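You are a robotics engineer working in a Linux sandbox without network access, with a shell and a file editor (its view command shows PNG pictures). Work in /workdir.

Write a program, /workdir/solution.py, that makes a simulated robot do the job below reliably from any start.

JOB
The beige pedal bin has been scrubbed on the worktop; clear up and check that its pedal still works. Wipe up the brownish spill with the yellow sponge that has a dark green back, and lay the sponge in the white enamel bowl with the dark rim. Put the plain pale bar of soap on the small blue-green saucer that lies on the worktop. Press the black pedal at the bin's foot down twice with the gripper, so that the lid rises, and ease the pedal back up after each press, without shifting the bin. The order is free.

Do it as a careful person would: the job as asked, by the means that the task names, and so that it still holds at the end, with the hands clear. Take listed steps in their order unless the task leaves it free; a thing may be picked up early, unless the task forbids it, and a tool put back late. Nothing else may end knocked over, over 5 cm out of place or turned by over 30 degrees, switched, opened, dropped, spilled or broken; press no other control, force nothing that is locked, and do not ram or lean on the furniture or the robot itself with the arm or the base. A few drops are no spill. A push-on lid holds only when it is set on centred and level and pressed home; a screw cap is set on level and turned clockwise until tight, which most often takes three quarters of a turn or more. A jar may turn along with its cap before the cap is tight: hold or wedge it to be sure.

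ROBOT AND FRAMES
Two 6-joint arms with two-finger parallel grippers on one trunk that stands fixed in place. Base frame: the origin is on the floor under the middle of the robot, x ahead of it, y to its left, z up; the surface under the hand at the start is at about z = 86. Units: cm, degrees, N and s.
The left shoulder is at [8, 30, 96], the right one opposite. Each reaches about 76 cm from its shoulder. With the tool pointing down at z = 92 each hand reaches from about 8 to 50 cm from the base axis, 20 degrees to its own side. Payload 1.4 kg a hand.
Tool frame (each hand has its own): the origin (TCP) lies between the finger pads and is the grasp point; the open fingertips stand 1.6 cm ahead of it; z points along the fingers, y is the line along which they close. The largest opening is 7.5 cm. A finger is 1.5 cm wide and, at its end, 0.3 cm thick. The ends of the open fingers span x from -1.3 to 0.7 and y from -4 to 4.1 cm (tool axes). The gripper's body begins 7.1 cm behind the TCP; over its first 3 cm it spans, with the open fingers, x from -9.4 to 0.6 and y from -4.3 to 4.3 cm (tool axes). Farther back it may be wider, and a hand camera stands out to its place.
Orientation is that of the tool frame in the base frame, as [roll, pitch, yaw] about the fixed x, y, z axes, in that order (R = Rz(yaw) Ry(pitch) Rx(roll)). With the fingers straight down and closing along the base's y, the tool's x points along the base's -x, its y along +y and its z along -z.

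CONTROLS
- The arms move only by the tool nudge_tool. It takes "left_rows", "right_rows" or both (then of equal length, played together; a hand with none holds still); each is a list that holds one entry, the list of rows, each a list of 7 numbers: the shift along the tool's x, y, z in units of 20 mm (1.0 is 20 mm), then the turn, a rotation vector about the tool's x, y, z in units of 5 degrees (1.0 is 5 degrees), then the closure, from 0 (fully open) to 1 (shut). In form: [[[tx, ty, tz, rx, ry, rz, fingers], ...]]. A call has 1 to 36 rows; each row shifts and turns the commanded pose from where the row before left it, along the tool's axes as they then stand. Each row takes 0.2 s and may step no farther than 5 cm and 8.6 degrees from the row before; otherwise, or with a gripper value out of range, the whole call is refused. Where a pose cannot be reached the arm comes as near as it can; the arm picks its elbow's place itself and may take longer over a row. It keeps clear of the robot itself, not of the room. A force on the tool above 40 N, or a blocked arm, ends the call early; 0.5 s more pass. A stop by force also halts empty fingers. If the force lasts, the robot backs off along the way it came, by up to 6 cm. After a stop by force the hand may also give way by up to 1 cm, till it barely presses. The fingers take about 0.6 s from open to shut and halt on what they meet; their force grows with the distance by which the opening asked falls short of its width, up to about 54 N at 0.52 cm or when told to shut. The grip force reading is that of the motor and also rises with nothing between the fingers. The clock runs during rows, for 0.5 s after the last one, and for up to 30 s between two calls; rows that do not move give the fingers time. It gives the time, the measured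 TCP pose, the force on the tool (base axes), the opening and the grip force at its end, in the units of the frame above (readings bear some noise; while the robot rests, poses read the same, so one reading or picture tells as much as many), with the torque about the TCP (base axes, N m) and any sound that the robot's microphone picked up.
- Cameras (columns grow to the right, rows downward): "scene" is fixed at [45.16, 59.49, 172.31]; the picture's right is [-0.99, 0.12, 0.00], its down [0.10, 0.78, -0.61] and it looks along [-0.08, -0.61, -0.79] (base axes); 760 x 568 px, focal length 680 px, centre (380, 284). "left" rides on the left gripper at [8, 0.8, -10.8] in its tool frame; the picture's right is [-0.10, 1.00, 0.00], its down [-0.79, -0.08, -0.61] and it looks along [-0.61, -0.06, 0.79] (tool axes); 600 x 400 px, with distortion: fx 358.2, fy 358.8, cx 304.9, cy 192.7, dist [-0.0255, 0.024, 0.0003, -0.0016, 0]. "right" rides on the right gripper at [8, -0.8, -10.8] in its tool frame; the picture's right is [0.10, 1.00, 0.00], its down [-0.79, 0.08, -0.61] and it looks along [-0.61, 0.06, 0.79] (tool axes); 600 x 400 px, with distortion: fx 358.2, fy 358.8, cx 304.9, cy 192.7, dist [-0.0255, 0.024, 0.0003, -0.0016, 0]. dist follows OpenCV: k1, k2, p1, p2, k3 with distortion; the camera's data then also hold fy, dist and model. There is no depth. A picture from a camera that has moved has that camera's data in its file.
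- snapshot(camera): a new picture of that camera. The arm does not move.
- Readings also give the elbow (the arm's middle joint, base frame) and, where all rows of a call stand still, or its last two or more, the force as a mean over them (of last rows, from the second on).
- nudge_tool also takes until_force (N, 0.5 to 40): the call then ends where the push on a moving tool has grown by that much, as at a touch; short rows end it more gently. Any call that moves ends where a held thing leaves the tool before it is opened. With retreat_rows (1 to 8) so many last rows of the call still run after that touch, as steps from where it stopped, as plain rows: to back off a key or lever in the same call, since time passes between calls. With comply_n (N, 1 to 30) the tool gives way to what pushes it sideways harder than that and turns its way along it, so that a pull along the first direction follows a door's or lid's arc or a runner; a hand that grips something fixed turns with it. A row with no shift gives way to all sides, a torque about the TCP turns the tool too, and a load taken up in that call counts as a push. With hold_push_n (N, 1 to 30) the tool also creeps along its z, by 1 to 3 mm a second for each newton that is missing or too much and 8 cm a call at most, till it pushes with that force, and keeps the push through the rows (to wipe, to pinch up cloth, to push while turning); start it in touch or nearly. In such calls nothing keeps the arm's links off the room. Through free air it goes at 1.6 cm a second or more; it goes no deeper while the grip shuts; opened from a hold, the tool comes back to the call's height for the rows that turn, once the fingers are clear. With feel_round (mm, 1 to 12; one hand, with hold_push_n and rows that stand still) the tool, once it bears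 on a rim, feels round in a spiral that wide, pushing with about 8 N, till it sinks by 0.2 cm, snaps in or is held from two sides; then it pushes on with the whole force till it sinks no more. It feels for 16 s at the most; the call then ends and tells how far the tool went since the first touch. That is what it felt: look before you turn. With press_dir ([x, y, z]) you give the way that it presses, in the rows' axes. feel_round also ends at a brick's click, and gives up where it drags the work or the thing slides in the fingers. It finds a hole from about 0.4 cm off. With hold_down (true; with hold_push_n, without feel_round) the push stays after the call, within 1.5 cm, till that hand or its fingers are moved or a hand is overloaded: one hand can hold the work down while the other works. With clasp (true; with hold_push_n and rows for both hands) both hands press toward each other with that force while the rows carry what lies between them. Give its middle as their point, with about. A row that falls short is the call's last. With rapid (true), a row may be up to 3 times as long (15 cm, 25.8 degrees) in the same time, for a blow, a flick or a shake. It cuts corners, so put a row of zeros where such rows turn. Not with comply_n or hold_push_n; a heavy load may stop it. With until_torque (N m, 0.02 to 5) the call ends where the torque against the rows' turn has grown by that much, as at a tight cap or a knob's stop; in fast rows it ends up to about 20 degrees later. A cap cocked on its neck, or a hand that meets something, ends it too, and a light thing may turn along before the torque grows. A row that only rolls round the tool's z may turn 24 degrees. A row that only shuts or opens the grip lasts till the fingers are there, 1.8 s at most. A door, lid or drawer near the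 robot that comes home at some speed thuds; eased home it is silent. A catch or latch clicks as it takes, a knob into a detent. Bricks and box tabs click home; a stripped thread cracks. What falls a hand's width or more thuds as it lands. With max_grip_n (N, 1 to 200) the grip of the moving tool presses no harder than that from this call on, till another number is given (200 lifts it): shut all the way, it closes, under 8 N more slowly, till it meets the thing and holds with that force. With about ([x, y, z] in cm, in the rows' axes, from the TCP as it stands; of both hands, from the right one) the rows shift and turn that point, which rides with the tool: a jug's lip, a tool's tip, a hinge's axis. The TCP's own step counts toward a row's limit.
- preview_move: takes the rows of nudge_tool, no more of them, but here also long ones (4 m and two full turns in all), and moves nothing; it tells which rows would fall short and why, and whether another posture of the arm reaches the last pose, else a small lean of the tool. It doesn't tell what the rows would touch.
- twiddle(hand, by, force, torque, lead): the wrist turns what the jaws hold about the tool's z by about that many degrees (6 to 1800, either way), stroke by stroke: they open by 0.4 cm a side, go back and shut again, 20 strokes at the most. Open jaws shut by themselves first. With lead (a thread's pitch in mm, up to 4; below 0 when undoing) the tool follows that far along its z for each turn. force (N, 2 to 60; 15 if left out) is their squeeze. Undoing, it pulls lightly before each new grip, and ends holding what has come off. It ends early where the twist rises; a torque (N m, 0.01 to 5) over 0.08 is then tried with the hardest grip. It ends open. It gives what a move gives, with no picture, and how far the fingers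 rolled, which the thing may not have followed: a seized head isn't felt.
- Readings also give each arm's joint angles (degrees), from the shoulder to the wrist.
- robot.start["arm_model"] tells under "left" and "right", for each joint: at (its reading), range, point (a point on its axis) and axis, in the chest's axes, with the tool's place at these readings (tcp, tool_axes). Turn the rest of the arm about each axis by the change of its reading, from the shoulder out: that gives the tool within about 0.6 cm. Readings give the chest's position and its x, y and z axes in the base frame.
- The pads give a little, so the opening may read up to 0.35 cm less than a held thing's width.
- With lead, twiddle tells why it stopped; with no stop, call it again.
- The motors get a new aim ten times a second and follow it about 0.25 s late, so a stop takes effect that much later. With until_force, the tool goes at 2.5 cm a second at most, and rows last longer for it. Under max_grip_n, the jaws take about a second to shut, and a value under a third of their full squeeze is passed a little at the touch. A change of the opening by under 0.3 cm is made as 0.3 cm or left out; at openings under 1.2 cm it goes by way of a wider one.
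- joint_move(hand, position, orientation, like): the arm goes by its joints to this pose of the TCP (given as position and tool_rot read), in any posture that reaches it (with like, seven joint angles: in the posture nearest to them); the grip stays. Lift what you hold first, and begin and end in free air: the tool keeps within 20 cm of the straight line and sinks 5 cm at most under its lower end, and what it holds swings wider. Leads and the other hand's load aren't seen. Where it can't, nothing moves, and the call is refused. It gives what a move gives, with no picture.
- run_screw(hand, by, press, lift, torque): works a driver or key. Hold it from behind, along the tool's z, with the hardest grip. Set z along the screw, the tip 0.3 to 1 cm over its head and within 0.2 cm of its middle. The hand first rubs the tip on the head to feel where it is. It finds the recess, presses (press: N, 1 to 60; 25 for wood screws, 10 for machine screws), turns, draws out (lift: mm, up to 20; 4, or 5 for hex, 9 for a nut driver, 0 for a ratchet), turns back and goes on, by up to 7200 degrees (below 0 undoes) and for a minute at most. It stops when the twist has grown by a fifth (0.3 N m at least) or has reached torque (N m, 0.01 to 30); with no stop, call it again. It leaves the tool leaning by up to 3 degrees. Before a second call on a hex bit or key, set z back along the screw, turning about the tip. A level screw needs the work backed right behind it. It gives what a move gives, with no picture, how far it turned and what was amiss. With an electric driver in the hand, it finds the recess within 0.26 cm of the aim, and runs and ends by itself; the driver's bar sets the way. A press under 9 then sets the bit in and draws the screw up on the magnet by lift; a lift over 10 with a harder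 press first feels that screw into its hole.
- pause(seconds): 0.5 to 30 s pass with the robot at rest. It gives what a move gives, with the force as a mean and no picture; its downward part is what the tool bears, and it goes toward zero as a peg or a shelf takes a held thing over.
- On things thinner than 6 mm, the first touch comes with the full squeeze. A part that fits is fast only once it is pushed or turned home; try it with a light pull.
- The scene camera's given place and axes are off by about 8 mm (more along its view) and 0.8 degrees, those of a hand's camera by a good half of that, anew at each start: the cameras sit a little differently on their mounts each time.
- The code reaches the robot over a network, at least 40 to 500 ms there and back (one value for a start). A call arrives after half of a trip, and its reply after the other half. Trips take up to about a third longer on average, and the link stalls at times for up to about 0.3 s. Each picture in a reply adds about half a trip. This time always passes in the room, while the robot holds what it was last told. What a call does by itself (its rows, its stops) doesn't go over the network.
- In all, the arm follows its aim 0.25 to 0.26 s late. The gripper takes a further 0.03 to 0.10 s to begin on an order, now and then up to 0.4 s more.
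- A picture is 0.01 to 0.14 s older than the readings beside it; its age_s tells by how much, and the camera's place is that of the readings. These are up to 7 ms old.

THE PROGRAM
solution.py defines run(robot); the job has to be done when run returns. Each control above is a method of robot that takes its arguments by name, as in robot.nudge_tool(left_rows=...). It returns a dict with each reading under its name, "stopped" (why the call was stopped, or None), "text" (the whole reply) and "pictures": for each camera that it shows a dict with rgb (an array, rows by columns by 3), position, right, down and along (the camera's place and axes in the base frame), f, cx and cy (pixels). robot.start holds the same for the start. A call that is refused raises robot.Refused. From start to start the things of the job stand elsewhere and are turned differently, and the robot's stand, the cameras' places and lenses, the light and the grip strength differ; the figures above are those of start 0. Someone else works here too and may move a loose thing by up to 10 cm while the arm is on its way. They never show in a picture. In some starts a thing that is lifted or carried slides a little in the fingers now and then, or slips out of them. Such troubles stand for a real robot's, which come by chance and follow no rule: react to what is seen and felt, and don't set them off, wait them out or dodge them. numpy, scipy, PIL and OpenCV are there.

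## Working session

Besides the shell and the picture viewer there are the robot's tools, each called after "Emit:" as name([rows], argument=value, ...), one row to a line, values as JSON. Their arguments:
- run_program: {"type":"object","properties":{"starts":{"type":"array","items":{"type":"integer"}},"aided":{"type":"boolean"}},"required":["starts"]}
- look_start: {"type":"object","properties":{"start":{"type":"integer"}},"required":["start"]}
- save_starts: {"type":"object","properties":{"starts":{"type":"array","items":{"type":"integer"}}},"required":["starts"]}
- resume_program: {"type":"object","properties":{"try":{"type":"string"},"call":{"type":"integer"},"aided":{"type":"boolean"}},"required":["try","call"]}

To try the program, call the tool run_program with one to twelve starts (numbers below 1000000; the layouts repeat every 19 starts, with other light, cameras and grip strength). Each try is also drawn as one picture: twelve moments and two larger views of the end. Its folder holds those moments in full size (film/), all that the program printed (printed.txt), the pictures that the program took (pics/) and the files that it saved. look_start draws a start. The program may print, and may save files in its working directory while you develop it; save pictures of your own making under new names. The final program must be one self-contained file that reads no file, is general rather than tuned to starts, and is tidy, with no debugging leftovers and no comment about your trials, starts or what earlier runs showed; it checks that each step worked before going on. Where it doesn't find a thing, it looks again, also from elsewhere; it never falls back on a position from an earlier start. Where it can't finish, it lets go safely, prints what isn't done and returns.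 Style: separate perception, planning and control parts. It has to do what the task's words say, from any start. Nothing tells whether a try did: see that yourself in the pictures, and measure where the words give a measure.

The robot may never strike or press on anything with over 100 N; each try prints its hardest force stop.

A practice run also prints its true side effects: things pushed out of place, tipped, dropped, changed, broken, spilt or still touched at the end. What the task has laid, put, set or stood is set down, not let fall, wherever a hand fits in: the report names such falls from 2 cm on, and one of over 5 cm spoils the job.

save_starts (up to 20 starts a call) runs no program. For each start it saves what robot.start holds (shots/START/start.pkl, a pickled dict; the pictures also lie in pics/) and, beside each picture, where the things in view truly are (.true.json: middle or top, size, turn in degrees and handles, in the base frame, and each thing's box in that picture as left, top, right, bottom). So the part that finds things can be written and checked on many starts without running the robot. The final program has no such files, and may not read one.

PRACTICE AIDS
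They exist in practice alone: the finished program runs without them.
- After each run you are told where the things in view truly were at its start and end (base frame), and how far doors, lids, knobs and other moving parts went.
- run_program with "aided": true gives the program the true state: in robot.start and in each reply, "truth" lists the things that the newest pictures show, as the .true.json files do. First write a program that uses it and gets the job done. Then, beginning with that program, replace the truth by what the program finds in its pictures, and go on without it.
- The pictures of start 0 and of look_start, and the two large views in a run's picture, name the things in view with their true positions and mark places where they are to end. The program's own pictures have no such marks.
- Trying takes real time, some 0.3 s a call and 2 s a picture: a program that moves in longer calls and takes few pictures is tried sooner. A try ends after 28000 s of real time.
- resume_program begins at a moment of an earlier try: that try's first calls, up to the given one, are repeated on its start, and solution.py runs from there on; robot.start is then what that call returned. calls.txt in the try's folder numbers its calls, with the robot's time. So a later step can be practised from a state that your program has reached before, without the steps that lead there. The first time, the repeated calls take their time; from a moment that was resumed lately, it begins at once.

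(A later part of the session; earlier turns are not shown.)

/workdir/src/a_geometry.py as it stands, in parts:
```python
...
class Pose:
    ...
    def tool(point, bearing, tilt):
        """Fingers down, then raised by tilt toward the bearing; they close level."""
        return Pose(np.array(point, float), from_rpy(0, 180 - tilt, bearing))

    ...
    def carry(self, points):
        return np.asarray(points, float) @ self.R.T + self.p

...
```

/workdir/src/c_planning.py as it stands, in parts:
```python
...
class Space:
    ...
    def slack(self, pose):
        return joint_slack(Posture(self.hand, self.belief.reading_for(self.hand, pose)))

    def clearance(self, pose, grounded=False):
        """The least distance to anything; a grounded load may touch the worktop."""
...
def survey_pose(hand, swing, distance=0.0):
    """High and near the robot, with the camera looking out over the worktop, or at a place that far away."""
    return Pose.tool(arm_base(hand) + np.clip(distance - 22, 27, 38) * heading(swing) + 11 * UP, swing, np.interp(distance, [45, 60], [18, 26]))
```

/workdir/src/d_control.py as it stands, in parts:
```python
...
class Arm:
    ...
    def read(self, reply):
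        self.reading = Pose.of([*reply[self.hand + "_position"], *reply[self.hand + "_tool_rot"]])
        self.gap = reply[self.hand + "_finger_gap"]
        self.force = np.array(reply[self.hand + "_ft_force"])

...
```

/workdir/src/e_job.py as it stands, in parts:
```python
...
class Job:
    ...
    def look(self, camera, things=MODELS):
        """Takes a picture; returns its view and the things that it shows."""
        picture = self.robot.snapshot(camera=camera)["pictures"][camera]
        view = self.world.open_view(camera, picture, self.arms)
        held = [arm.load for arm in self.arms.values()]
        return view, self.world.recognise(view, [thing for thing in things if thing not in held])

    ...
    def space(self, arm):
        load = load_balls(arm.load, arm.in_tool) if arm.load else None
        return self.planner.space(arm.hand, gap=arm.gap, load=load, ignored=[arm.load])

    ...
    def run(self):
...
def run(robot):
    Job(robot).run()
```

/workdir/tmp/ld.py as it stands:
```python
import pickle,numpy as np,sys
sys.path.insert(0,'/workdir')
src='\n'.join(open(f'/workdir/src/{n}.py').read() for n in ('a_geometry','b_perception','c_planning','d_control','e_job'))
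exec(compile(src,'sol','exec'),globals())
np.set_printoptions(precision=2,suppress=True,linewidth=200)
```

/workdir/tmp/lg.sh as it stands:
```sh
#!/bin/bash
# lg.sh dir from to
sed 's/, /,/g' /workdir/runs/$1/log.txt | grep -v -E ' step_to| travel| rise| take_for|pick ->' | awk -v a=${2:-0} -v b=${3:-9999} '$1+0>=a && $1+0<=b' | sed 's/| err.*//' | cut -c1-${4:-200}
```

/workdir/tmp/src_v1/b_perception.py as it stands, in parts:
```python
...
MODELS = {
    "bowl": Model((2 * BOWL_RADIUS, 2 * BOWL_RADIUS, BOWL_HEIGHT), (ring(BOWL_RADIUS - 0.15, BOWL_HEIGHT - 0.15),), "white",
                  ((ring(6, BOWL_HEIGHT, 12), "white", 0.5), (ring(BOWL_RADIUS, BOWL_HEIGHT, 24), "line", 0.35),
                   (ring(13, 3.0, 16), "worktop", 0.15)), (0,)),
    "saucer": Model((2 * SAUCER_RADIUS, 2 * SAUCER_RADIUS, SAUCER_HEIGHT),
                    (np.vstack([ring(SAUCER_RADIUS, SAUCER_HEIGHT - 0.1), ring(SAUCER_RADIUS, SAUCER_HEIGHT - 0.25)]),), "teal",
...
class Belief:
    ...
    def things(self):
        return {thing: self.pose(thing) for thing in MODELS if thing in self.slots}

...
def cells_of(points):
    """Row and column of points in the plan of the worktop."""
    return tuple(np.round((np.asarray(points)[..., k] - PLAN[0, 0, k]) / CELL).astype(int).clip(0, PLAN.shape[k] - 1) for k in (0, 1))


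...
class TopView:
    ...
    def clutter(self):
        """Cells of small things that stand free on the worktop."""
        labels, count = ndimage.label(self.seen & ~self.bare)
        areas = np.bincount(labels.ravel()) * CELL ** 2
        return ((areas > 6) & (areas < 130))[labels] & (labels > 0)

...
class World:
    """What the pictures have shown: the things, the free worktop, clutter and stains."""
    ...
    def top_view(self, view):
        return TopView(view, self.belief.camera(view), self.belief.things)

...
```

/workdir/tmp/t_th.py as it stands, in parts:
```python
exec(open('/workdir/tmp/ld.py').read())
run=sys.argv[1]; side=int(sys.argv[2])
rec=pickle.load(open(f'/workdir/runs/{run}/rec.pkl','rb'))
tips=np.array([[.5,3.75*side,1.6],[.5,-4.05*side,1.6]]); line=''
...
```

Emit:
run_program(starts=[2,3,4,6], aided=true)

```text
start 2: the program ran to its end; ended at 269 s after 142 calls; force stops 0; side effects: none; picture: runs/028_start2/film.png
truly, at the start (base frame, cm): sponge middle [45.8, -22.1, 87.6]; corn basin middle [79.0, -17.4, 88.8], turned 89.0 degrees; olive soap bar middle [50.4, 8.1, 87.7], turned -119.0 degrees; saucer middle [65.4, 3.5, 86.6], turned 79.0 degrees; pedal middle [55.0, 30.0, 89.9], turned to -0.0 degrees (shut 0.0, open 6.0); garlic middle [55.0, -40.0, 88.1], turned -90.0 degrees; towel drawer middle [55.5, -9.4, 70.9], slid to 0.0 (shut 0.0, open 35.1); odds drawer middle [55.5, -55.0, 70.8], slid to 0.0 (shut 0.0, open 35.1); utensil drawer middle [55.4, 38.7, 70.8], slid to 0.0 (shut 0.0, open 35.1)
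truly, at the end (base frame, cm): sponge middle [77.7, -17.9, 89.0]; corn basin middle [78.9, -17.4, 88.8], turned 89.0 degrees; olive soap bar middle [65.2, 3.8, 88.8], turned -152.0 degrees; saucer middle [65.4, 3.5, 86.6], turned 79.0 degrees; pedal middle [55.0, 30.0, 89.9], turned to -0.0 degrees (shut 0.0, open 6.0); garlic middle [55.0, -40.0, 88.1], turned -90.0 degrees
truly, parts that move: pedal turns from 0 (shut) to 6 (open) degrees: -0 at the start, -0 to 6.5 on the way, -0 at the end; towel drawer slides from 0 (shut) to 351 (open) mm: 0 at the start, 0 to 0 on the way, 0 at the end; odds drawer slides from 0 (shut) to 351 (open) mm: 0 at the start, 0 to 0 on the way, 0 at the end; utensil drawer slides from 0 (shut) to 351 (open) mm: 0 at the start, 0 to 0 on the way, 0 at the end; pedal bin lid turns from 0 (shut) to 94 (open) degrees: -0 at the start, -0 to 28.3 on the way, 16.8 at the end
cpu 11 heard ['click', 'thud', 'click', 'thud'] []

start 3: the program ran to its end; ended at 263 s after 151 calls; force stops 0; side effects: none; picture: runs/028_start3/film.png
truly, at the start (base frame, cm): sponge middle [38.7, -20.5, 87.6]; corn basin middle [79.0, -24.7, 88.8], turned 128.0 degrees; olive soap bar middle [47.9, -5.1, 87.7], turned -118.0 degrees; saucer middle [61.3, -4.3, 86.6], turned 86.0 degrees; pedal middle [55.0, 20.0, 89.9], turned to -0.0 degrees (shut 0.0, open 6.0); garlic middle [55.0, -50.0, 88.1], turned -90.0 degrees; towel drawer middle [55.5, -19.4, 70.9], slid to 0.0 (shut 0.0, open 35.1); utensil drawer middle [55.4, 28.7, 70.8], slid to 0.0 (shut 0.0, open 35.1); odds drawer middle [55.5, -65.0, 70.8], slid to 0.0 (shut 0.0, open 35.1)
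truly, at the end (base frame, cm): sponge middle [77.6, -24.6, 88.6]; corn basin middle [78.0, -24.6, 88.8], turned 129.0 degrees; olive soap bar middle [60.8, -4.2, 88.8], turned -154.0 degrees; saucer middle [61.3, -4.3, 86.6], turned 86.0 degrees; pedal middle [55.0, 20.0, 89.9], turned to -0.0 degrees (shut 0.0, open 6.0); garlic middle [55.0, -50.0, 88.1], turned -90.0 degrees
truly, parts that move: pedal turns from 0 (shut) to 6 (open) degrees: -0 at the start, -0 to 6.5 on the way, -0 at the end; towel drawer slides from 0 (shut) to 351 (open) mm: 0 at the start, 0 to 0 on the way, 0 at the end; utensil drawer slides from 0 (shut) to 351 (open) mm: 0 at the start, 0 to 0 on the way, 0 at the end; odds drawer slides from 0 (shut) to 351 (open) mm: 0 at the start, 0 to 0 on the way, 0 at the end; pedal bin lid turns from 0 (shut) to 94 (open) degrees: -0 at the start, -0 to 32.2 on the way, 29 at the end
Not done: laying the sponge in the bowl (no hand can take the sponge for this).
cpu 19 heard ['click', 'thud', 'click'] ['131.8 TROUBLE the right arm was stopped: out of reach', '135.8 TROUBLE no hand can take the sponge for this', '135.8 TROUBLE no hand can take the sponge for this', '135.8 TROUBLE no hand can take the sponge for this', '135.8 TROUBLE no hand can take the sponge for this', '135.8 TROUBLE no hand can take the sponge for this']

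start 4: the program ran to its end; ended at 234 s after 146 calls; force stops 0; side effects: sponge was dropped, not set down; sponge was laid on the spill, not wiped over it; sponge was let fall 12 cm into its place; picture: runs/028_start4/film.png
truly, at the start (base frame, cm): sponge middle [42.6, -28.9, 87.6]; corn basin middle [65.9, -11.1, 88.8], turned 83.0 degrees; olive soap bar middle [45.6, 6.2, 87.7], turned -156.0 degrees; saucer middle [67.0, 7.0, 86.6], turned -89.0 degrees; pedal middle [55.0, 30.0, 89.9], turned to -0.0 degrees (shut 0.0, open 6.0); utensil drawer middle [55.4, 38.7, 70.8], slid to 0.0 (shut 0.0, open 35.1); garlic middle [55.0, -40.0, 88.1], turned -90.0 degrees; odds drawer middle [55.5, -55.0, 70.8], slid to 0.0 (shut 0.0, open 35.1); pedal bin middle [70.0, 30.0, 103.2], turned -90.0 degrees
truly, at the end (base frame, cm): sponge middle [44.8, -44.9, 87.6]; corn basin middle [65.9, -11.1, 88.8], turned 83.0 degrees; olive soap bar middle [65.2, 6.1, 88.8], turned -149.0 degrees; saucer middle [67.0, 7.0, 86.6], turned -89.0 degrees; pedal middle [55.0, 30.0, 89.9], turned to -0.0 degrees (shut 0.0, open 6.0); garlic middle [55.0, -40.0, 88.1], turned -90.0 degrees
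truly, parts that move: pedal turns from 0 (shut) to 6 (open) degrees: -0 at the start, -0 to -0 on the way, -0 at the end; utensil drawer slides from 0 (shut) to 351 (open) mm: 0 at the start, 0 to 0 on the way, 0 at the end; odds drawer slides from 0 (shut) to 351 (open) mm: 0 at the start, 0 to 0 on the way, 0 at the end; pedal bin lid turns from 0 (shut) to 94 (open) degrees: -0 at the start, -0 to -0 on the way, -0 at the end; towel drawer slides from 0 (shut) to 351 (open) mm: 0 at the start, 0 to 0 on the way, 0 at the end
Not done: wiping up the spill (the left hand has no free way).
Not done: laying the sponge in the bowl (the left hand has no free way).
Not done: pressing the pedal twice (no hand reaches the pedal).
cpu 26 heard ['thud'] [' 80.2 TROUBLE the spill is out of reach', ' 98.1 TROUBLE the left hand has no free way', '116.4 TROUBLE the spill is out of reach', '134.7 TROUBLE the left hand has no free way', '152.6 TROUBLE the spill is out of reach', '169.3 TROUBLE the left hand has no free way']

start 6: the program ran to its end; ended at 281 s after 165 calls; force stops 0; side effects: none; picture: runs/028_start6/film.png
truly, at the start (base frame, cm): sponge middle [39.3, -3.2, 87.6]; corn basin middle [64.9, -11.2, 88.8], turned -9.0 degrees; olive soap bar middle [46.0, 19.2, 87.7], turned 97.0 degrees; saucer middle [73.7, 18.5, 86.6], turned -150.0 degrees; pedal middle [50.0, 45.0, 89.9], turned to -0.0 degrees (shut 0.0, open 6.0); garlic middle [50.0, -25.0, 88.1], turned -90.0 degrees; pedal bin middle [65.0, 45.0, 103.2], turned -90.0 degrees; utensil drawer middle [50.4, 53.7, 70.8], slid to 0.0 (shut 0.0, open 35.1); towel drawer middle [50.5, 5.6, 70.9], slid to 0.0 (shut 0.0, open 35.1); amber glass coaster middle [78.0, -45.5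, 87.2], turned -90.0 degrees; filter funnel middle [73.0, -55.5, 101.4], turned -90.0 degrees; pedal bin lid middle [64.9, 45.0, 122.3], turned to -0.0 degrees (shut 0.0, open 94.0); filter jug middle [73.0, -58.9, 98.3], turned -90.0 degrees
truly, at the end (base frame, cm): sponge middle [64.6, -12.0, 88.7]; corn basin middle [64.9, -11.2, 88.8], turned -9.0 degrees; olive soap bar middle [72.7, 18.3, 88.8], turned 170.0 degrees; saucer middle [73.7, 18.5, 86.6], turned -150.0 degrees; pedal middle [50.0, 45.0, 89.9], turned to -0.0 degrees (shut 0.0, open 6.0)
truly, parts that move: pedal turns from 0 (shut) to 6 (open) degrees: -0 at the start, -0 to 6.5 on the way, -0 at the end; utensil drawer slides from 0 (shut) to 351 (open) mm: 0 at the start, 0 to 0 on the way, 0 at the end; towel drawer slides from 0 (shut) to 351 (open) mm: 0 at the start, 0 to 0 on the way, 0 at the end; pedal bin lid turns from 0 (shut) to 94 (open) degrees: -0 at the start, -0 to 34.6 on the way, -0 at the end; odds drawer slides from 0 (shut) to 351 (open) mm: 0 at the start, 0 to 0 on the way, 0 at the end
cpu 12 heard ['click', 'thud', 'click', 'thud'] [' 85.8 TROUBLE the spill is out of reach']
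```

```bash
ls -la --time-style=full-iso /workdir/runs/028_*/log.txt
```

```text
-rw-r--r-- 1 agent agent 22693 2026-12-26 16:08:18.403770914 +0000 /workdir/runs/028_start2/log.txt
-rw-r--r-- 1 agent agent 25126 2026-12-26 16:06:48.654278133 +0000 /workdir/runs/028_start3/log.txt
-rw-r--r-- 1 agent agent 30828 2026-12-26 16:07:11.565059908 +0000 /workdir/runs/028_start4/log.txt
-rw-r--r-- 1 agent agent 27189 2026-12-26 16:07:36.700765020 +0000 /workdir/runs/028_start6/log.txt
```

```bash
cd /workdir && tmp/lg.sh 028_start4 0 117 190 | grep -v '  #' ; echo; tmp/lg.sh 028_start4 117 240 150 | grep -v '  #' | tail -22
```

```text
  0.0 get_ready
  4.9 survey
 11.7 #7 look scene ['bowl','pedal','saucer','soap','sponge'] bowl[64.5,-10.9,86.0,0.2] pedal[53.6,29.8,86.0,-1.0] saucer[65.4,7.0,86.0,1.1] soap[44.2,6.1,86.0,24.1] sponge[41.5,-28.9,86.0,6
 17.8 #9 look left ['bowl','saucer','soap','sponge'] bowl[66.0,-10.9,86.0,0.2] saucer[66.8,7.0,86.0,1.0] soap[45.6,6.1,86.0,24.0] sponge[42.9,-29.0,86.0,63.3] 
 19.8 #11 look left ['pedal','saucer','soap'] pedal[55.0,29.9,86.0,-0.7] saucer[66.9,7.0,86.0,1.8] soap[45.7,6.2,86.0,23.9] 
 22.1 #13 look left ['pedal'] pedal[55.1,29.9,86.0,-0.5] 
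 30.0 #16 look right ['bowl','pedal','saucer','soap'] bowl[66.0,-11.1,86.0,-0.4] pedal[55.0,29.8,86.0,-0.3] saucer[66.9,6.9,86.0,1.6] soap[45.7,6.1,86.0,24.1] 
 32.0 #18 look right ['bowl','pedal','saucer','soap','sponge'] bowl[65.8,-11.5,86.0,-0.2] pedal[55.0,29.6,86.0,-0.6] saucer[66.8,6.6,86.0,1.4] soap[45.5,5.9,86.0,23.8] sponge[42.5,-29.3,86.0
 34.4 #20 look right ['bowl','sponge'] bowl[65.7,-11.5,86.0,-0.2] sponge[42.4,-29.3,86.0,62.0] 
 34.4 likeliest_spill => ([49.9,-7.3,86.0],50.1875,[(1.4,[50.0,-7.0]),(1.3,[90.0,40.0]),(0.8,[37.0,-27.0]),(0.6,[90.0,-23.0]),(0.5,[90.0,-12.0]),(1.6,[52.0,21.0]),(0.5,[49.0,-6.0]),(0.9,[49.
 34.4 put_soap_on_saucer
 34.4 find soap saucer
 34.4 lay soap saucer (0 1.2 2.2 2.8)
 34.4 line_up right Grasp(hold=Hold(thing='soap',hand='right',tilt=49,offset=0),bearing=23.685074851554383,lean=0)
 41.5 #22 look right ['bowl','saucer','soap'] bowl[65.7,-11.5,86.0,-0.2] saucer[66.7,6.6,86.0,1.4] soap[45.5,6.0,86.0,23.6] 
 44.3 #25 look right ['soap'] soap[45.5,6.0,86.0,23.6] 
 45.7 #27 look right ['soap'] soap[45.5,6.0,86.0,23.5] 
 45.7 line_up -> True
 45.7 pick right Grasp(hold=Hold(thing='soap',hand='right',tilt=49,offset=0),bearing=23.685074851554383,lean=0)
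 52.2 #32 look scene ['bowl','pedal','saucer','sponge'] bowl[65.8,-11.4,86.0,-0.3] pedal[55.0,29.7,86.0,-0.8] saucer[66.7,6.6,86.0,1.3] sponge[42.5,-29.2,86.0,62.0] 
 55.9 #34 look right []  
 55.9 lower right [65.3,5.8,90.4]b31t57 [63.7,4.8,93.6]b31t57
 60.7 let_go right
 64.9 lay -> right
 64.9 #42 look right ['soap'] soap[65.2,5.8,87.7,31.6] 
 64.9 wipe_spill
 64.9 find sponge
 64.9 wipe .
 64.9 line_up right Grasp(hold=Hold(thing='sponge',hand='right',tilt=20,offset=0),bearing=61.958598888656766,lean=0)
 69.4 #44 look right ['bowl','soap','sponge'] bowl[65.8,-11.3,86.0,-0.4] soap[64.8,5.5,87.1,32.2] sponge[42.5,-29.1,86.0,61.9] 
 72.4 #47 look right ['sponge'] sponge[42.6,-29.1,86.0,61.9] 
 72.4 line_up -> True
 72.4 pick right Grasp(hold=Hold(thing='sponge',hand='right',tilt=20,offset=0),bearing=61.958598888656766,lean=0)
 80.2 TROUBLE the spill is out of reach
 80.2 recover
 80.2 set_down right [42.6,-29.1,88.4]b62t20
 81.1 lower right [42.6,-29.1,88.4]b62t20 [42.2,-29.8,91.6]b62t20
 87.8 let_go right
 92.0 wipe_spill
 92.0 find sponge
 92.0 #63 look scene ['bowl','pedal','saucer','soap'] bowl[65.8,-11.3,86.0,-0.6] pedal[55.1,29.7,86.0,-0.8] saucer[66.8,6.7,86.0,1.2] soap[64.9,5.9,87.0,31.7] 
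 92.0 survey
 98.1 #65 look scene ['bowl','pedal','saucer','soap','sponge'] bowl[65.8,-11.3,86.0,-0.7] pedal[55.1,29.7,86.0,-0.8] saucer[66.8,6.7,86.0,1.3] soap[64.9,5.9,87.0,31.8] sponge[43.0,-29.7,85.8
 98.1 TROUBLE the left hand has no free way
 98.1 recover
 98.1 wipe_spill
 98.1 find sponge
 98.1 wipe .
 98.1 line_up right Grasp(hold=Hold(thing='sponge',hand='right',tilt=20,offset=0),bearing=63.075972713080574,lean=0)
105.0 #67 look right ['bowl','sponge'] bowl[65.8,-11.2,86.0,-0.6] sponge[43.0,-29.6,86.0,61.4] 
107.9 #70 look right ['sponge'] sponge[43.0,-29.6,86.0,61.1] 
107.9 line_up -> True
107.9 pick right Grasp(hold=Hold(thing='sponge',hand='right',tilt=20,offset=0),bearing=63.075972713080574,lean=0)
116.4 TROUBLE the spill is out of reach
116.4 recover
116.4 set_down right [43.0,-29.6,88.4]b61t20

233.4 recover
233.4 press_pedal
233.4 find pedal
233.4 TROUBLE no hand reaches the pedal
233.4 recover
233.4 press_pedal
233.4 find pedal
233.4 TROUBLE no hand reaches the pedal
233.4 recover
233.4 press_pedal
233.4 find pedal
233.4 TROUBLE no hand reaches the pedal
233.4 recover
233.4 press_pedal
233.4 find pedal
233.4 TROUBLE no hand reaches the pedal
233.4 recover
233.4 press_pedal
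233.4 find pedal
233.4 TROUBLE no hand reaches the pedal
233.4 recover
233.4 stand_clear
```

View /workdir/runs/028_start4/film.png

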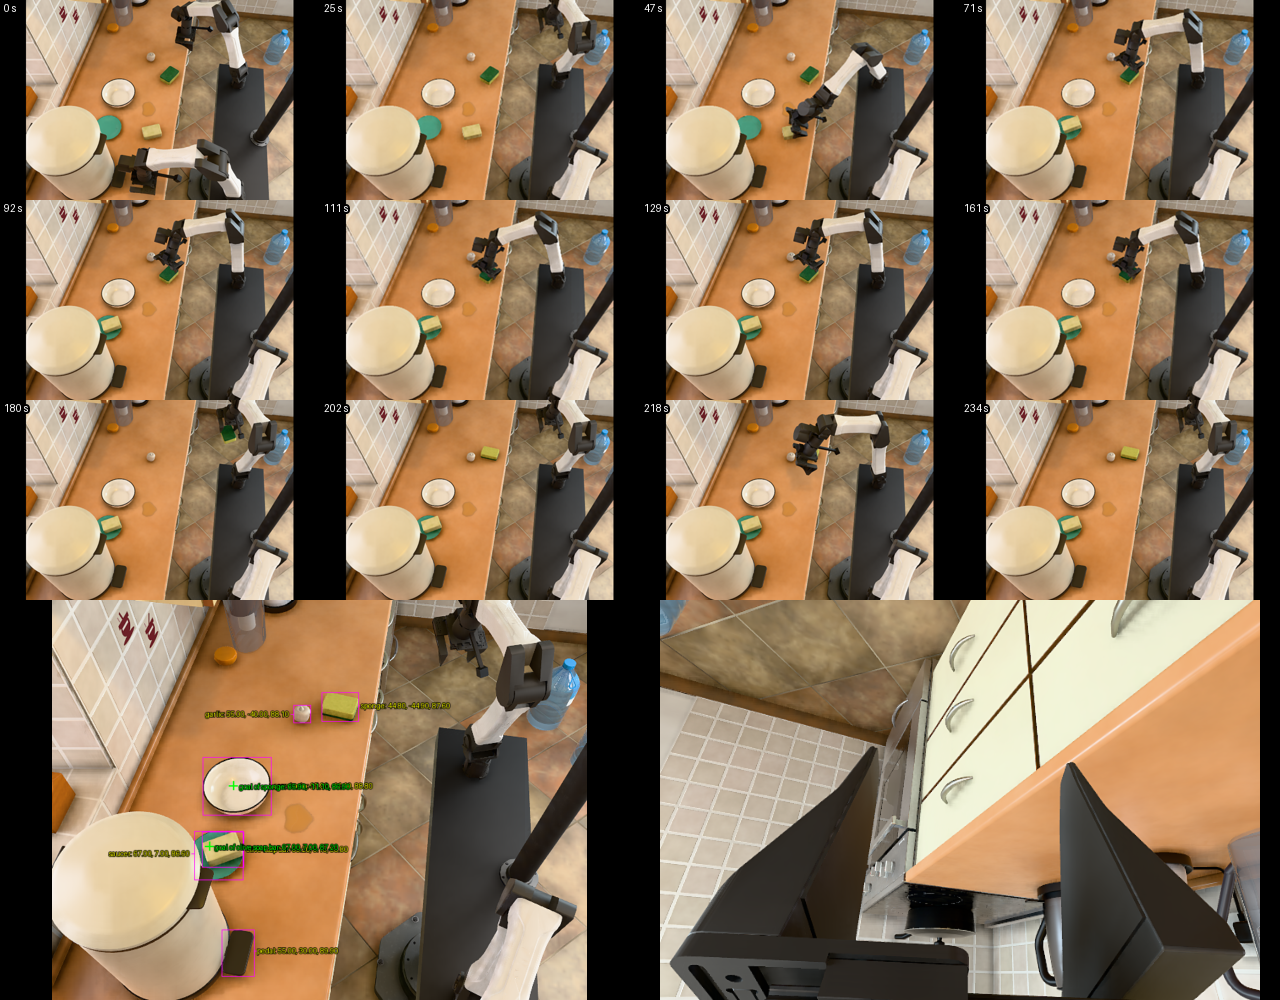

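```bash
cd /workdir && cat > tmp/rp.py <<'P'
# replay(run, n): runs the current sources on recorded replies up to call n; returns the job
exec(open('/workdir/tmp/ld.py').read())
class Stop(BaseException): pass
class Fake:
    class Refused(Exception): pass
    def __init__(s,rec,n): s.rec=rec; s.start=rec[0][2]; s.i=0; s.n=n
    def __getattr__(s,name):
        def call(**k):
            if s.i>=s.n or s.i+1>=len(s.rec): raise Stop
            s.i+=1
            if s.rec[s.i][0]!=name or (name=='snapshot' and k!=s.rec[s.i][1]): print('diverged at',s.i); raise Stop
            return s.rec[s.i][2]
        return call
def replay(run,n,code=None):
    rec=pickle.load(open(f'/workdir/runs/{run}/rec.pkl','rb'))
    job=Job(Fake(rec,n))
    try: job.run()
    except Stop: pass
    return job,rec
def plan_image(W,path='/workdir/tmp/v.png'):
    im=np.zeros(W.bare.shape+(3,),np.uint8); im[W.bare]=(60,110,160); im[W.odd&~W.bare]=(0,255,255); im[W.clutter_distance<=0]=(0,0,255)
    if W.spill is not None: im[cells_of(W.spill)]=(255,0,255)
    for t,p in W.belief.things.items():
        for part in MODELS[t].parts:
            r,c=cells_of(p.carry(part)); cv2.polylines(im,[cv2.convexHull(np.c_[c,r].astype(np.int32))],True,(0,255,0))
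    cv2.imwrite(path,cv2.resize(im[::-1,::-1],None,fx=1.5,fy=1.5))
P
ls runs/028_start4; tmp/lg.sh 028_start4 152 206 170 | cut -c1-170 | grep -v 'look\|find'| head -60
OMP_NUM_THREADS=1 python3 - <<'P'
exec(open('/workdir/tmp/rp.py').read())
job,rec=replay('028_start4',65); plan_image(job.world)
a=job.arms['left']; S=job.space(a); g=survey_pose('left',-45); print(S.clearance(job.tool(a)),S.clearance(g),S.slack(g),job.belief.things)
P
```

```text
calls.txt
film
film.png
log.txt
pics
printed.txt
rec.pkl
solution.py
152.6   #97 r n5 [42.67,-29.5,90.66] lag [-0.58,0.05,2.71] [0.2,0.5,-0.1] f [4.0,-0.2,-1.5] gap 4.26 6.8 
152.6 TROUBLE the spill is out of reach
152.6 recover
152.6 set_down right [43.0,-29.8,88.4]b61t20
153.4   #98 r n1 [42.68,-29.84,90.91] lag [-0.18,-0.35,-0.44] [-0.2,0.8,0.5] f [-0.7,0.2,-2.1] gap 4.24 7.3 
153.4 lower right [43.0,-29.8,88.4]b61t20 [42.6,-30.5,91.6]b61t20
154.4   #99 r n2 [43.46,-30.01,90.5] lag [0.51,0.19,-1.09] [-0.1,-1.1,-0.1] f [2.8,-0.6,1.0] gap 4.24 7.1 
155.2   #100 r n1 [43.42,-30.0,90.11] lag [-0.01,0.19,-0.36] [-0.1,0.1,0.3] f [1.2,0.0,1.2] gap 4.24 7.6 
156.1   #101 r n1 [43.47,-30.02,89.72] lag [0.04,0.17,-0.25] [-0.1,-0.1,0.2] f [0.2,-0.2,1.1] gap 4.24 7.2 
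156.9   #102 r n1 [43.51,-30.02,89.46] lag [0.08,0.17,-0.01] [-0.2,-0.4,0.2] f [-0.7,-0.4,1.9] gap 4.24 7.5 
157.7   #103 r n1 [43.5,-30.05,88.88] lag [0.07,0.14,-0.09] [-0.1,-0.3,0.3] f [-1.3,1.2,1.9] gap 4.24 7.5 
158.5   #104 r n1 [43.49,-30.07,88.42] lag [0.06,0.12,-0.05] [-0.2,-0.4,0.2] f [0.1,0.7,1.6] gap 4.26 7.4 
159.3   #105 r n1 [43.5,-30.07,88.22] lag [0.07,0.12,0.25] [-0.2,-0.6,0.1] f [-2.1,1.3,2.6] gap 4.26 7.8 
159.3 let_go right
160.8   #106 r n3 [43.51,-30.04,87.98] lag [0.08,0.15,0.51] [-0.2,-0.7,0.2] f [-1.3,0.8,1.8] gap 7.46 0.0 
163.4   #107 r n10 [42.37,-29.89,94.22] lag [-1.06,0.3,6.75] [-0.1,0.4,0.3] f [1.1,0.6,-2.1] gap 7.46 0.0 
163.4 wipe_spill
163.4 survey
169.3   #109 r n24 [14.87,-53.75,102.03] lag [-27.73,-23.72,7.07] [3.4,-5.2,-130.1] f [0.8,0.8,0.4] gap 7.46 0.0 
169.3 TROUBLE the left hand has no free way
169.3 recover
169.3 put_sponge_in_bowl
169.3 sponge_in_bowl right
169.3 sponge_in_bowl => False
174.4   #112 r n18 [42.43,-18.55,107.04] lag [27.65,35.17,5.04] [-0.4,-1.1,87.0] f [-1.6,-1.0,-1.5] gap 7.46 0.1 
174.4 sponge_in_bowl => False
174.4 sponge_in_bowl -> .
174.4 survey
179.9   #115 r n18 [14.84,-53.7,102.16] lag [-27.66,-35.35,-4.94] [0.4,1.1,-87.1] f [1.3,-3.1,2.8] gap 7.46 0.0 
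179.9 TROUBLE the left hand has no free way
179.9 recover
179.9 put_sponge_in_bowl
179.9 sponge_in_bowl right
179.9 sponge_in_bowl => False
185.3   #118 r n18 [42.42,-18.51,107.11] lag [27.61,35.23,5.07] [-0.5,-1.0,87.0] f [-2.5,-1.5,-2.8] gap 7.46 0.1 
185.3 sponge_in_bowl => False
185.3 sponge_in_bowl -> .
185.3 survey
190.8   #121 r n18 [14.89,-53.81,102.13] lag [-27.61,-35.48,-4.98] [0.4,1.0,-87.1] f [1.9,-3.9,3.8] gap 7.46 0.0 ['heard: thud']
190.8 TROUBLE the left hand has no free way
190.8 recover
190.8 put_sponge_in_bowl
190.8 sponge_in_bowl right
190.8 sponge_in_bowl => False
196.1   #124 r n18 [42.41,-18.3,107.11] lag [27.59,35.43,5.08] [-0.5,-1.1,87.4] f [-4.8,-1.5,-4.4] gap 7.46 0.1 
196.1 sponge_in_bowl => False
196.1 sponge_in_bowl -> .
196.1 survey
201.6   #127 r n18 [15.03,-53.74,102.1] lag [-27.47,-35.43,-5.0] [0.6,1.2,-87.0] f [2.0,-1.6,2.2] gap 7.46 0.1 
201.6 TROUBLE the left hand has no free way
201.6 recover
201.6 put_sponge_in_bowl
201.6 sponge_in_bowl right
201.6 sponge_in_bowl => False
-0.5 -0.5 6.3968252497733715 {'bowl': Pose(p=array([ 65.8 , -11.25,  85.99]), R=array([[ 1.  ,  0.01, -0.  ],
       [-0.01,  1.  , -0.  ],
       [ 0.  ,  0.  ,  1.  ]])), 'saucer': Pose(p=array([66.79,  6.73, 86.01]), R=array([[ 1.  , -0.02, -0.  ],
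       [ 0.02,  1.  ,  0.  ],
       [ 0.  , -0.  ,  1.  ]])), 'sponge': Pose(p=array([ 43.01, -29.75,  85.8 ]), R=array([[ 0.45, -0.89, -0.04],
       [ 0.89,  0.45, -0.06],
       [ 0.07, -0.01,  1.  ]])), 'soap': Pose(p=array([64.93,  5.91, 87.03]), R=array([[ 0.85, -0.53,  0.04],
       [ 0.53,  0.85,  0.02],
       [-0.05,  0.  ,  1.  ]])), 'pedal': Pose(p=array([55.06, 29.72, 86.02]), R=array([[ 1.  ,  0.01, -0.01],
       [-0.01,  1.  ,  0.  ],
       [ 0.01, -0.  ,  1.  ]]))}
```

View /workdir/tmp/v.png

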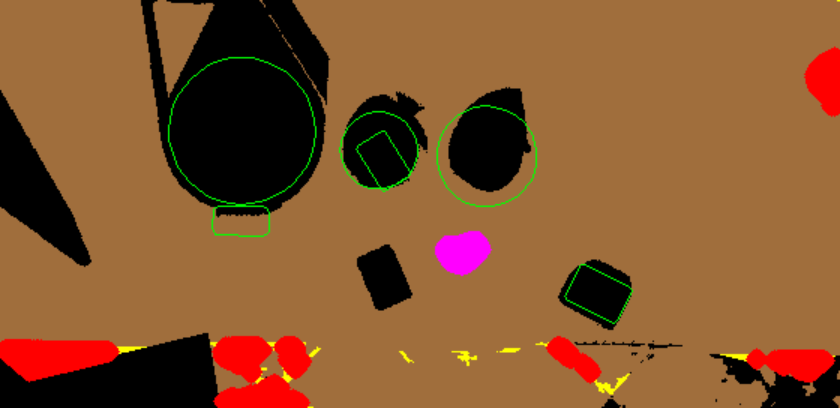

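```bash
cd /workdir && tmp/lg.sh 028_start4 134 152 170 | cut -c1-170 | grep -v 'find'| tail -14; cat tmp/show.py; python3 tmp/show.py runs/028_start4 92 111 113 110
```

```text
134.7 recover
134.7 wipe_spill
134.7 wipe .
134.7 line_up right Grasp(hold=Hold(thing='sponge',hand='right',tilt=20,offset=0),bearing=63.48970389816202,lean=0)
141.7   #89 r n25 [42.42,-29.58,95.29] lag [27.61,24.12,-6.7] [-1.0,6.6,133.0] f [-7.1,0.3,-2.6] gap 7.48 0.1 
141.7 #90 look right ['bowl','soap','sponge'] bowl[65.8,-11.2,86.0,-0.7] soap[64.9,6.0,87.0,31.9] sponge[43.0,-29.8,86.0,61.3] 
143.4   #91 r n4 [42.93,-30.24,93.23] lag [0.29,-0.71,-2.05] [-0.1,-0.6,-1.7] f [2.9,0.5,2.7] gap 7.48 0.1 
144.6   #92 r n3 [42.97,-30.11,91.49] lag [-0.06,0.24,-1.31] [-0.1,-0.1,-0.1] f [-6.6,1.2,-0.6] gap 7.48 0.0 
144.6 #93 look right ['pedal','sponge'] pedal[55.0,29.8,86.0,-0.8] sponge[43.0,-29.8,86.0,61.1] 
144.6 line_up -> True
144.6 pick right Grasp(hold=Hold(thing='sponge',hand='right',tilt=20,offset=0),bearing=63.48970389816202,lean=0)
146.2   #94 r n3 [43.27,-29.97,90.03] lag [0.23,0.28,-1.15] [-0.3,-0.6,-0.1] f [-0.6,-1.0,2.9] gap 7.48 0.1 
147.5   #95 r n3 [43.34,-29.49,88.38] lag [0.13,0.5,-1.2] [-0.2,-0.6,0.2] f [-3.5,-0.4,1.9] gap 7.48 0.1 
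150.9   #96 r n3 [43.21,-29.49,88.16] lag [-0.04,0.06,0.21] [0.1,-0.3,-0.0] f [-1.4,-0.1,1.0] gap 4.42 7.4 
import sys,cv2,numpy as np,pickle
rec=pickle.load(open(sys.argv[1]+'/rec.pkl','rb')); ims=[]
for n in sys.argv[2:]:
    c,p=list(rec[int(n)][2]['pictures'].items())[0]; im=cv2.resize(np.asarray(p['rgb'],np.uint8)[...,::-1],(540,380),interpolation=cv2.INTER_AREA)
    if c!='scene': im=im[::-1,::-1].copy()
    cv2.putText(im,n,(5,22),0,.7,(0,0,255),2); ims.append(im)
c=3 if len(ims)>4 else 2
while len(ims)%c: ims.append(ims[0]*0)
cv2.imwrite('tmp/v.png',np.vstack([np.hstack(ims[i:i+c]) for i in range(0,len(ims),c)]))Traceback (most recent call last):
  File "/workdir/tmp/show.py", line 4, in <module>
    c,p=list(rec[int(n)][2]['pictures'].items())[0]; im=cv2.resize(np.asarray(p['rgb'],np.uint8)[...,::-1],(540,380),interpolation=cv2.INTER_AREA)
        ~~~~~~~~~~~~~~~~~~~~~~~~~~~~~~~~~~~~~~~~^^^
IndexError: list index out of range
```

View /workdir/tmp/v.png

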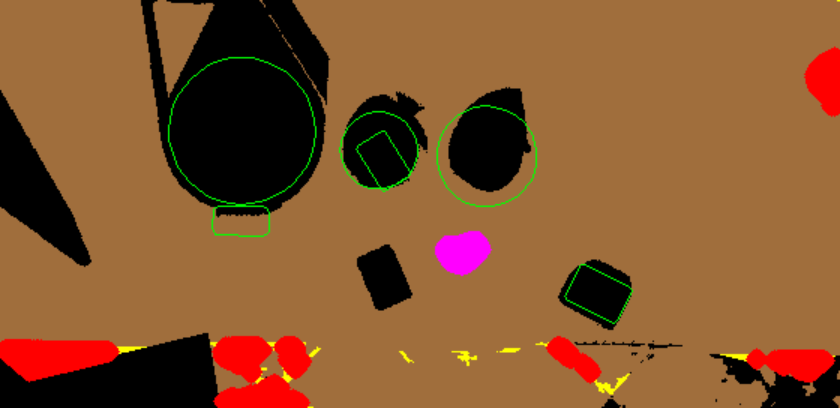

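```bash
cd /workdir && python3 tmp/show.py runs/028_start4 93 111 113 123
```

```text
(no output)
```

View /workdir/tmp/v.png

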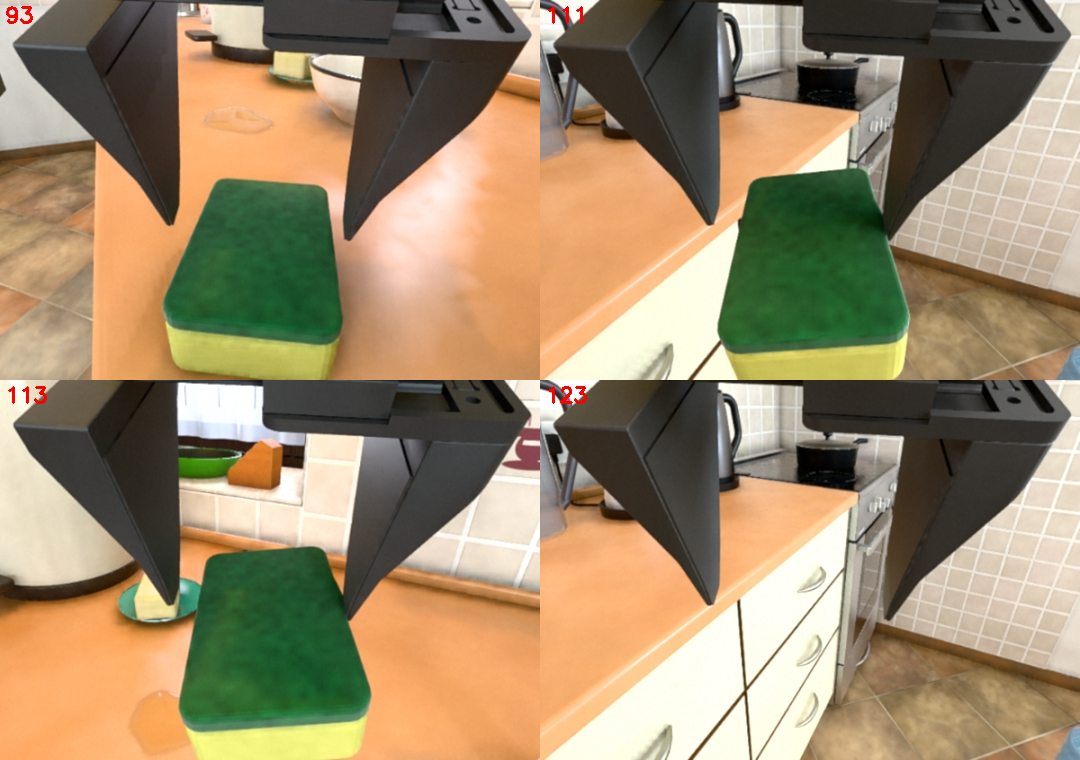

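```bash
cd /workdir && cat > tmp/t_cl.py <<'P'
exec(open('/workdir/tmp/rp.py').read())
ims=[]
for run in sys.argv[1:]:
    tops=[]
    def mw(self,views):
        tops.extend(self.top_view(v) for v in views); raise Stop
    World.map_worktop=mw
    job,rec=replay(run,40)
    seen=sum(t.seen.astype(int) for t in tops); odd=sum(ndimage.binary_dilation(t.clutter(),iterations=3).astype(int) for t in tops); non=sum((t.seen&~t.bare).astype(int) for t in tops)
    im=np.dstack([seen*20,non*36,odd*60]).clip(0,255).astype(np.uint8)
    ims.append(im[::-1,::-1])
    for t in rec[0][2].get('truth',[]):
        if t['name']=='garlic':
            c=cells_of(np.array(t['centre'])); print(run,t['centre'],seen[c],non[c],odd[c])
while len(ims)%2: ims.append(ims[0]*0)
cv2.imwrite('/workdir/tmp/v.png',np.vstack([np.hstack(ims[i:i+2]) for i in range(0,len(ims),2)]))
P
OMP_NUM_THREADS=1 python3 tmp/t_cl.py 028_start2 028_start3 028_start4 028_start6 025_start0 025_start14
```

```text
028_start2 [55.0, -40.0, 88.1] 4 4 4
028_start3 [55.0, -50.0, 88.1] 2 1 1
028_start4 [55.0, -40.0, 88.1] 4 0 0
028_start6 [50.0, -25.0, 88.1] 5 2 2
025_start0 [50.0, -40.0, 88.1] 4 4 3
025_start14 [55.0, -20.0, 88.1] 4 2 4
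```

View /workdir/tmp/v.png

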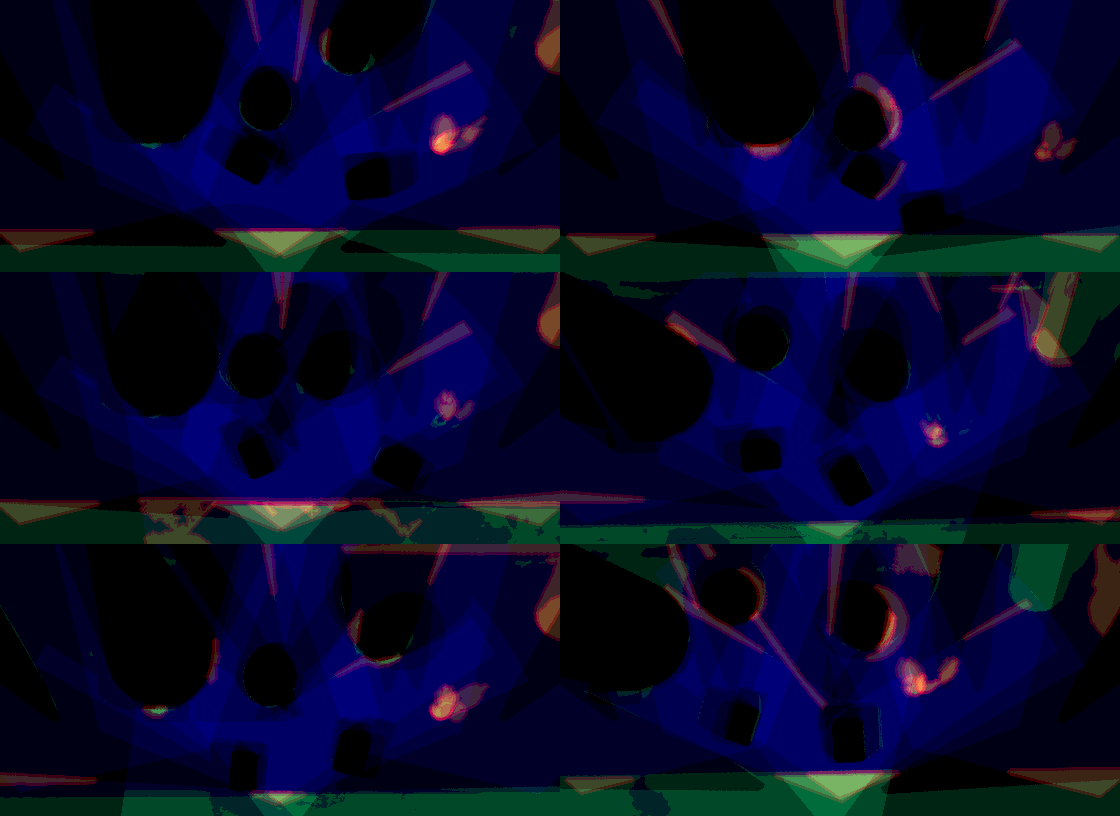

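```bash
cd /workdir && tmp/lg.sh 028_start3 108 136 190 | cut -c1-210 | head -42; tmp/lg.sh 028_start6 60 100 150 | grep -v '  #' | head -12
```

```text
109.2   #69 r n5 [48.51,-23.75,93.41] lag [1.62,-0.2,-2.62] [0.1,-0.5,-0.3] f [0.0,0.5,2.3] gap 7.46 0.0 
110.2   #70 r n2 [48.81,-23.65,92.08] lag [0.31,0.27,-0.88] [0.2,0.4,0.1] f [-3.2,1.1,1.9] gap 7.46 0.0 
110.2 #71 look right ['soap','sponge'] soap[60.2,-4.6,86.7,25.4] sponge[51.2,-23.6,86.3,5.8] 
111.7   #72 r n2 [49.04,-23.75,92.11] lag [0.02,0.03,0.21] [-0.6,0.4,-10.1] f [-0.4,-1.7,0.6] gap 7.46 0.0 
111.7 #73 look right ['saucer','soap','sponge'] saucer[60.4,-4.8,86.1,0.2] soap[57.2,-7.0,86.8,34.1] sponge[51.0,-23.7,86.0,6.1] 
111.7 line_up -> True
111.7 pick right Grasp(hold=Hold(thing='sponge',hand='right',tilt=49,offset=1.2),bearing=15.372977242754368,lean=0)
113.4   #74 r n3 [50.18,-23.39,91.14] lag [0.92,0.33,-0.87] [1.4,-1.7,-0.3] f [-1.1,-0.3,2.9] gap 7.46 0.5 
114.5   #75 r n3 [50.89,-23.23,89.24] lag [0.82,0.26,-1.24] [0.4,-0.7,0.4] f [1.0,0.5,1.8] gap 7.46 0.0 
118.3   #76 r n3 [50.93,-23.32,89.18] lag [0.4,0.21,0.76] [0.5,-1.5,0.2] f [-0.7,0.3,1.0] gap 4.12 7.1 
120.1   #77 r n6 [49.32,-23.44,92.16] lag [-1.21,0.09,3.74] [0.5,-1.2,0.3] f [4.2,1.0,-0.3] gap 3.8 7.3 
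120.1 #78 look scene ['bowl','pedal','saucer','soap'] bowl[77.8,-25.3,86.0,1.6] pedal[54.2,19.6,86.0,-0.0] saucer[60.3,-4.7,86.1,0.3] soap[60.4,-5.4,86.1,24.6] 
124.0   #79 r n14 [72.95,-25.0,97.37] lag [23.71,-1.43,4.97] [0.0,-7.8,-2.3] f [-12.3,-0.8,-3.5] gap 3.8 7.8 
124.0 #80 look right []  
124.0 lower right [75.2,-25.5,91.2]b4t57 [72.3,-25.6,96.1]b4t57
125.9   #81 r n6 [75.3,-24.97,93.38] lag [2.26,0.27,-3.48] [0.0,-0.1,0.0] f [-9.9,0.0,-1.2] gap 3.8 7.4 
126.7   #82 r n1 [75.39,-24.99,92.78] lag [0.21,0.34,-0.06] [0.4,-0.7,-0.2] f [6.1,0.8,1.4] gap 3.8 7.3 
127.6   #83 r n1 [75.54,-25.0,92.22] lag [0.36,0.33,-0.12] [0.4,-1.0,-0.2] f [-0.1,0.5,1.0] gap 3.8 7.6 
128.4   #84 r n1 [75.7,-24.96,92.03] lag [0.52,0.37,0.19] [0.5,-1.8,-0.2] f [11.3,0.8,0.9] gap 3.8 7.4 
129.2   #85 r n1 [75.83,-24.9,91.73] lag [0.65,0.43,0.39] [0.5,-2.2,-0.1] f [16.7,1.2,1.9] gap 3.8 7.7 
130.0   #86 r n1 [75.93,-24.91,91.45] lag [0.75,0.42,0.61] [0.5,-2.6,-0.1] f [10.1,0.6,1.2] gap 3.8 7.2 
130.0 let_go right
131.8   #87 r n3 [76.24,-24.78,91.94] lag [1.06,0.55,1.6] [0.6,-4.0,-0.1] f [-3.8,-0.2,-0.8] gap 7.49 0.1 
131.8 TROUBLE the right arm was stopped: out of reach
131.8 recover
131.8 let_go right
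133.0   #88 r n3 [76.24,-24.78,91.94] lag [0.0,0.0,0.0] [0.0,0.0,0.0] f [-4.1,0.1,0.2] gap 7.49 0.0 
135.8   #89 r n11 [71.27,-25.45,96.61] lag [-4.97,-0.67,4.67] [-0.0,0.7,-0.1] f [-2.2,0.1,-0.7] gap 7.49 0.0 
135.8 put_sponge_in_bowl
135.8 find bowl
135.8 find sponge
135.8 lay sponge bowl (0 1.2 2.2 3.2)
135.8 TROUBLE no hand can take the sponge for this
135.8 recover
135.8 put_sponge_in_bowl
135.8 find bowl
135.8 find sponge
135.8 lay sponge bowl (0 1.2 2.2 3.2)
135.8 TROUBLE no hand can take the sponge for this
135.8 recover
135.8 put_sponge_in_bowl
135.8 find bowl
 62.8 #35 look left []  
 62.8 lower left [73.6,19.3,89.7]b-9t53 [71.8,19.5,92.9]b-9t53
 66.1 let_go left
 70.2 lay -> left
 70.2 #41 look left ['saucer','soap'] saucer[73.5,19.3,86.0,-1.7] soap[72.3,19.1,86.9,-9.3] 
 70.2 wipe_spill
 70.2 find sponge
 70.2 wipe .
 70.2 line_up left Grasp(hold=Hold(thing='sponge',hand='left',tilt=10,offset=0),bearing=28.823588443918062,lean=0)
 74.3 #43 look left ['bowl','sponge'] bowl[65.1,-10.5,86.0,-0.6] sponge[39.4,-2.9,86.0,28.7] 
 77.4 #46 look left ['bowl','sponge'] bowl[65.1,-10.4,86.0,-0.5] sponge[39.4,-2.8,86.0,28.7] 
 78.5 #48 look left ['bowl','sponge'] bowl[65.1,-10.4,86.0,-0.4] sponge[39.4,-2.8,86.0,28.7] 
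```

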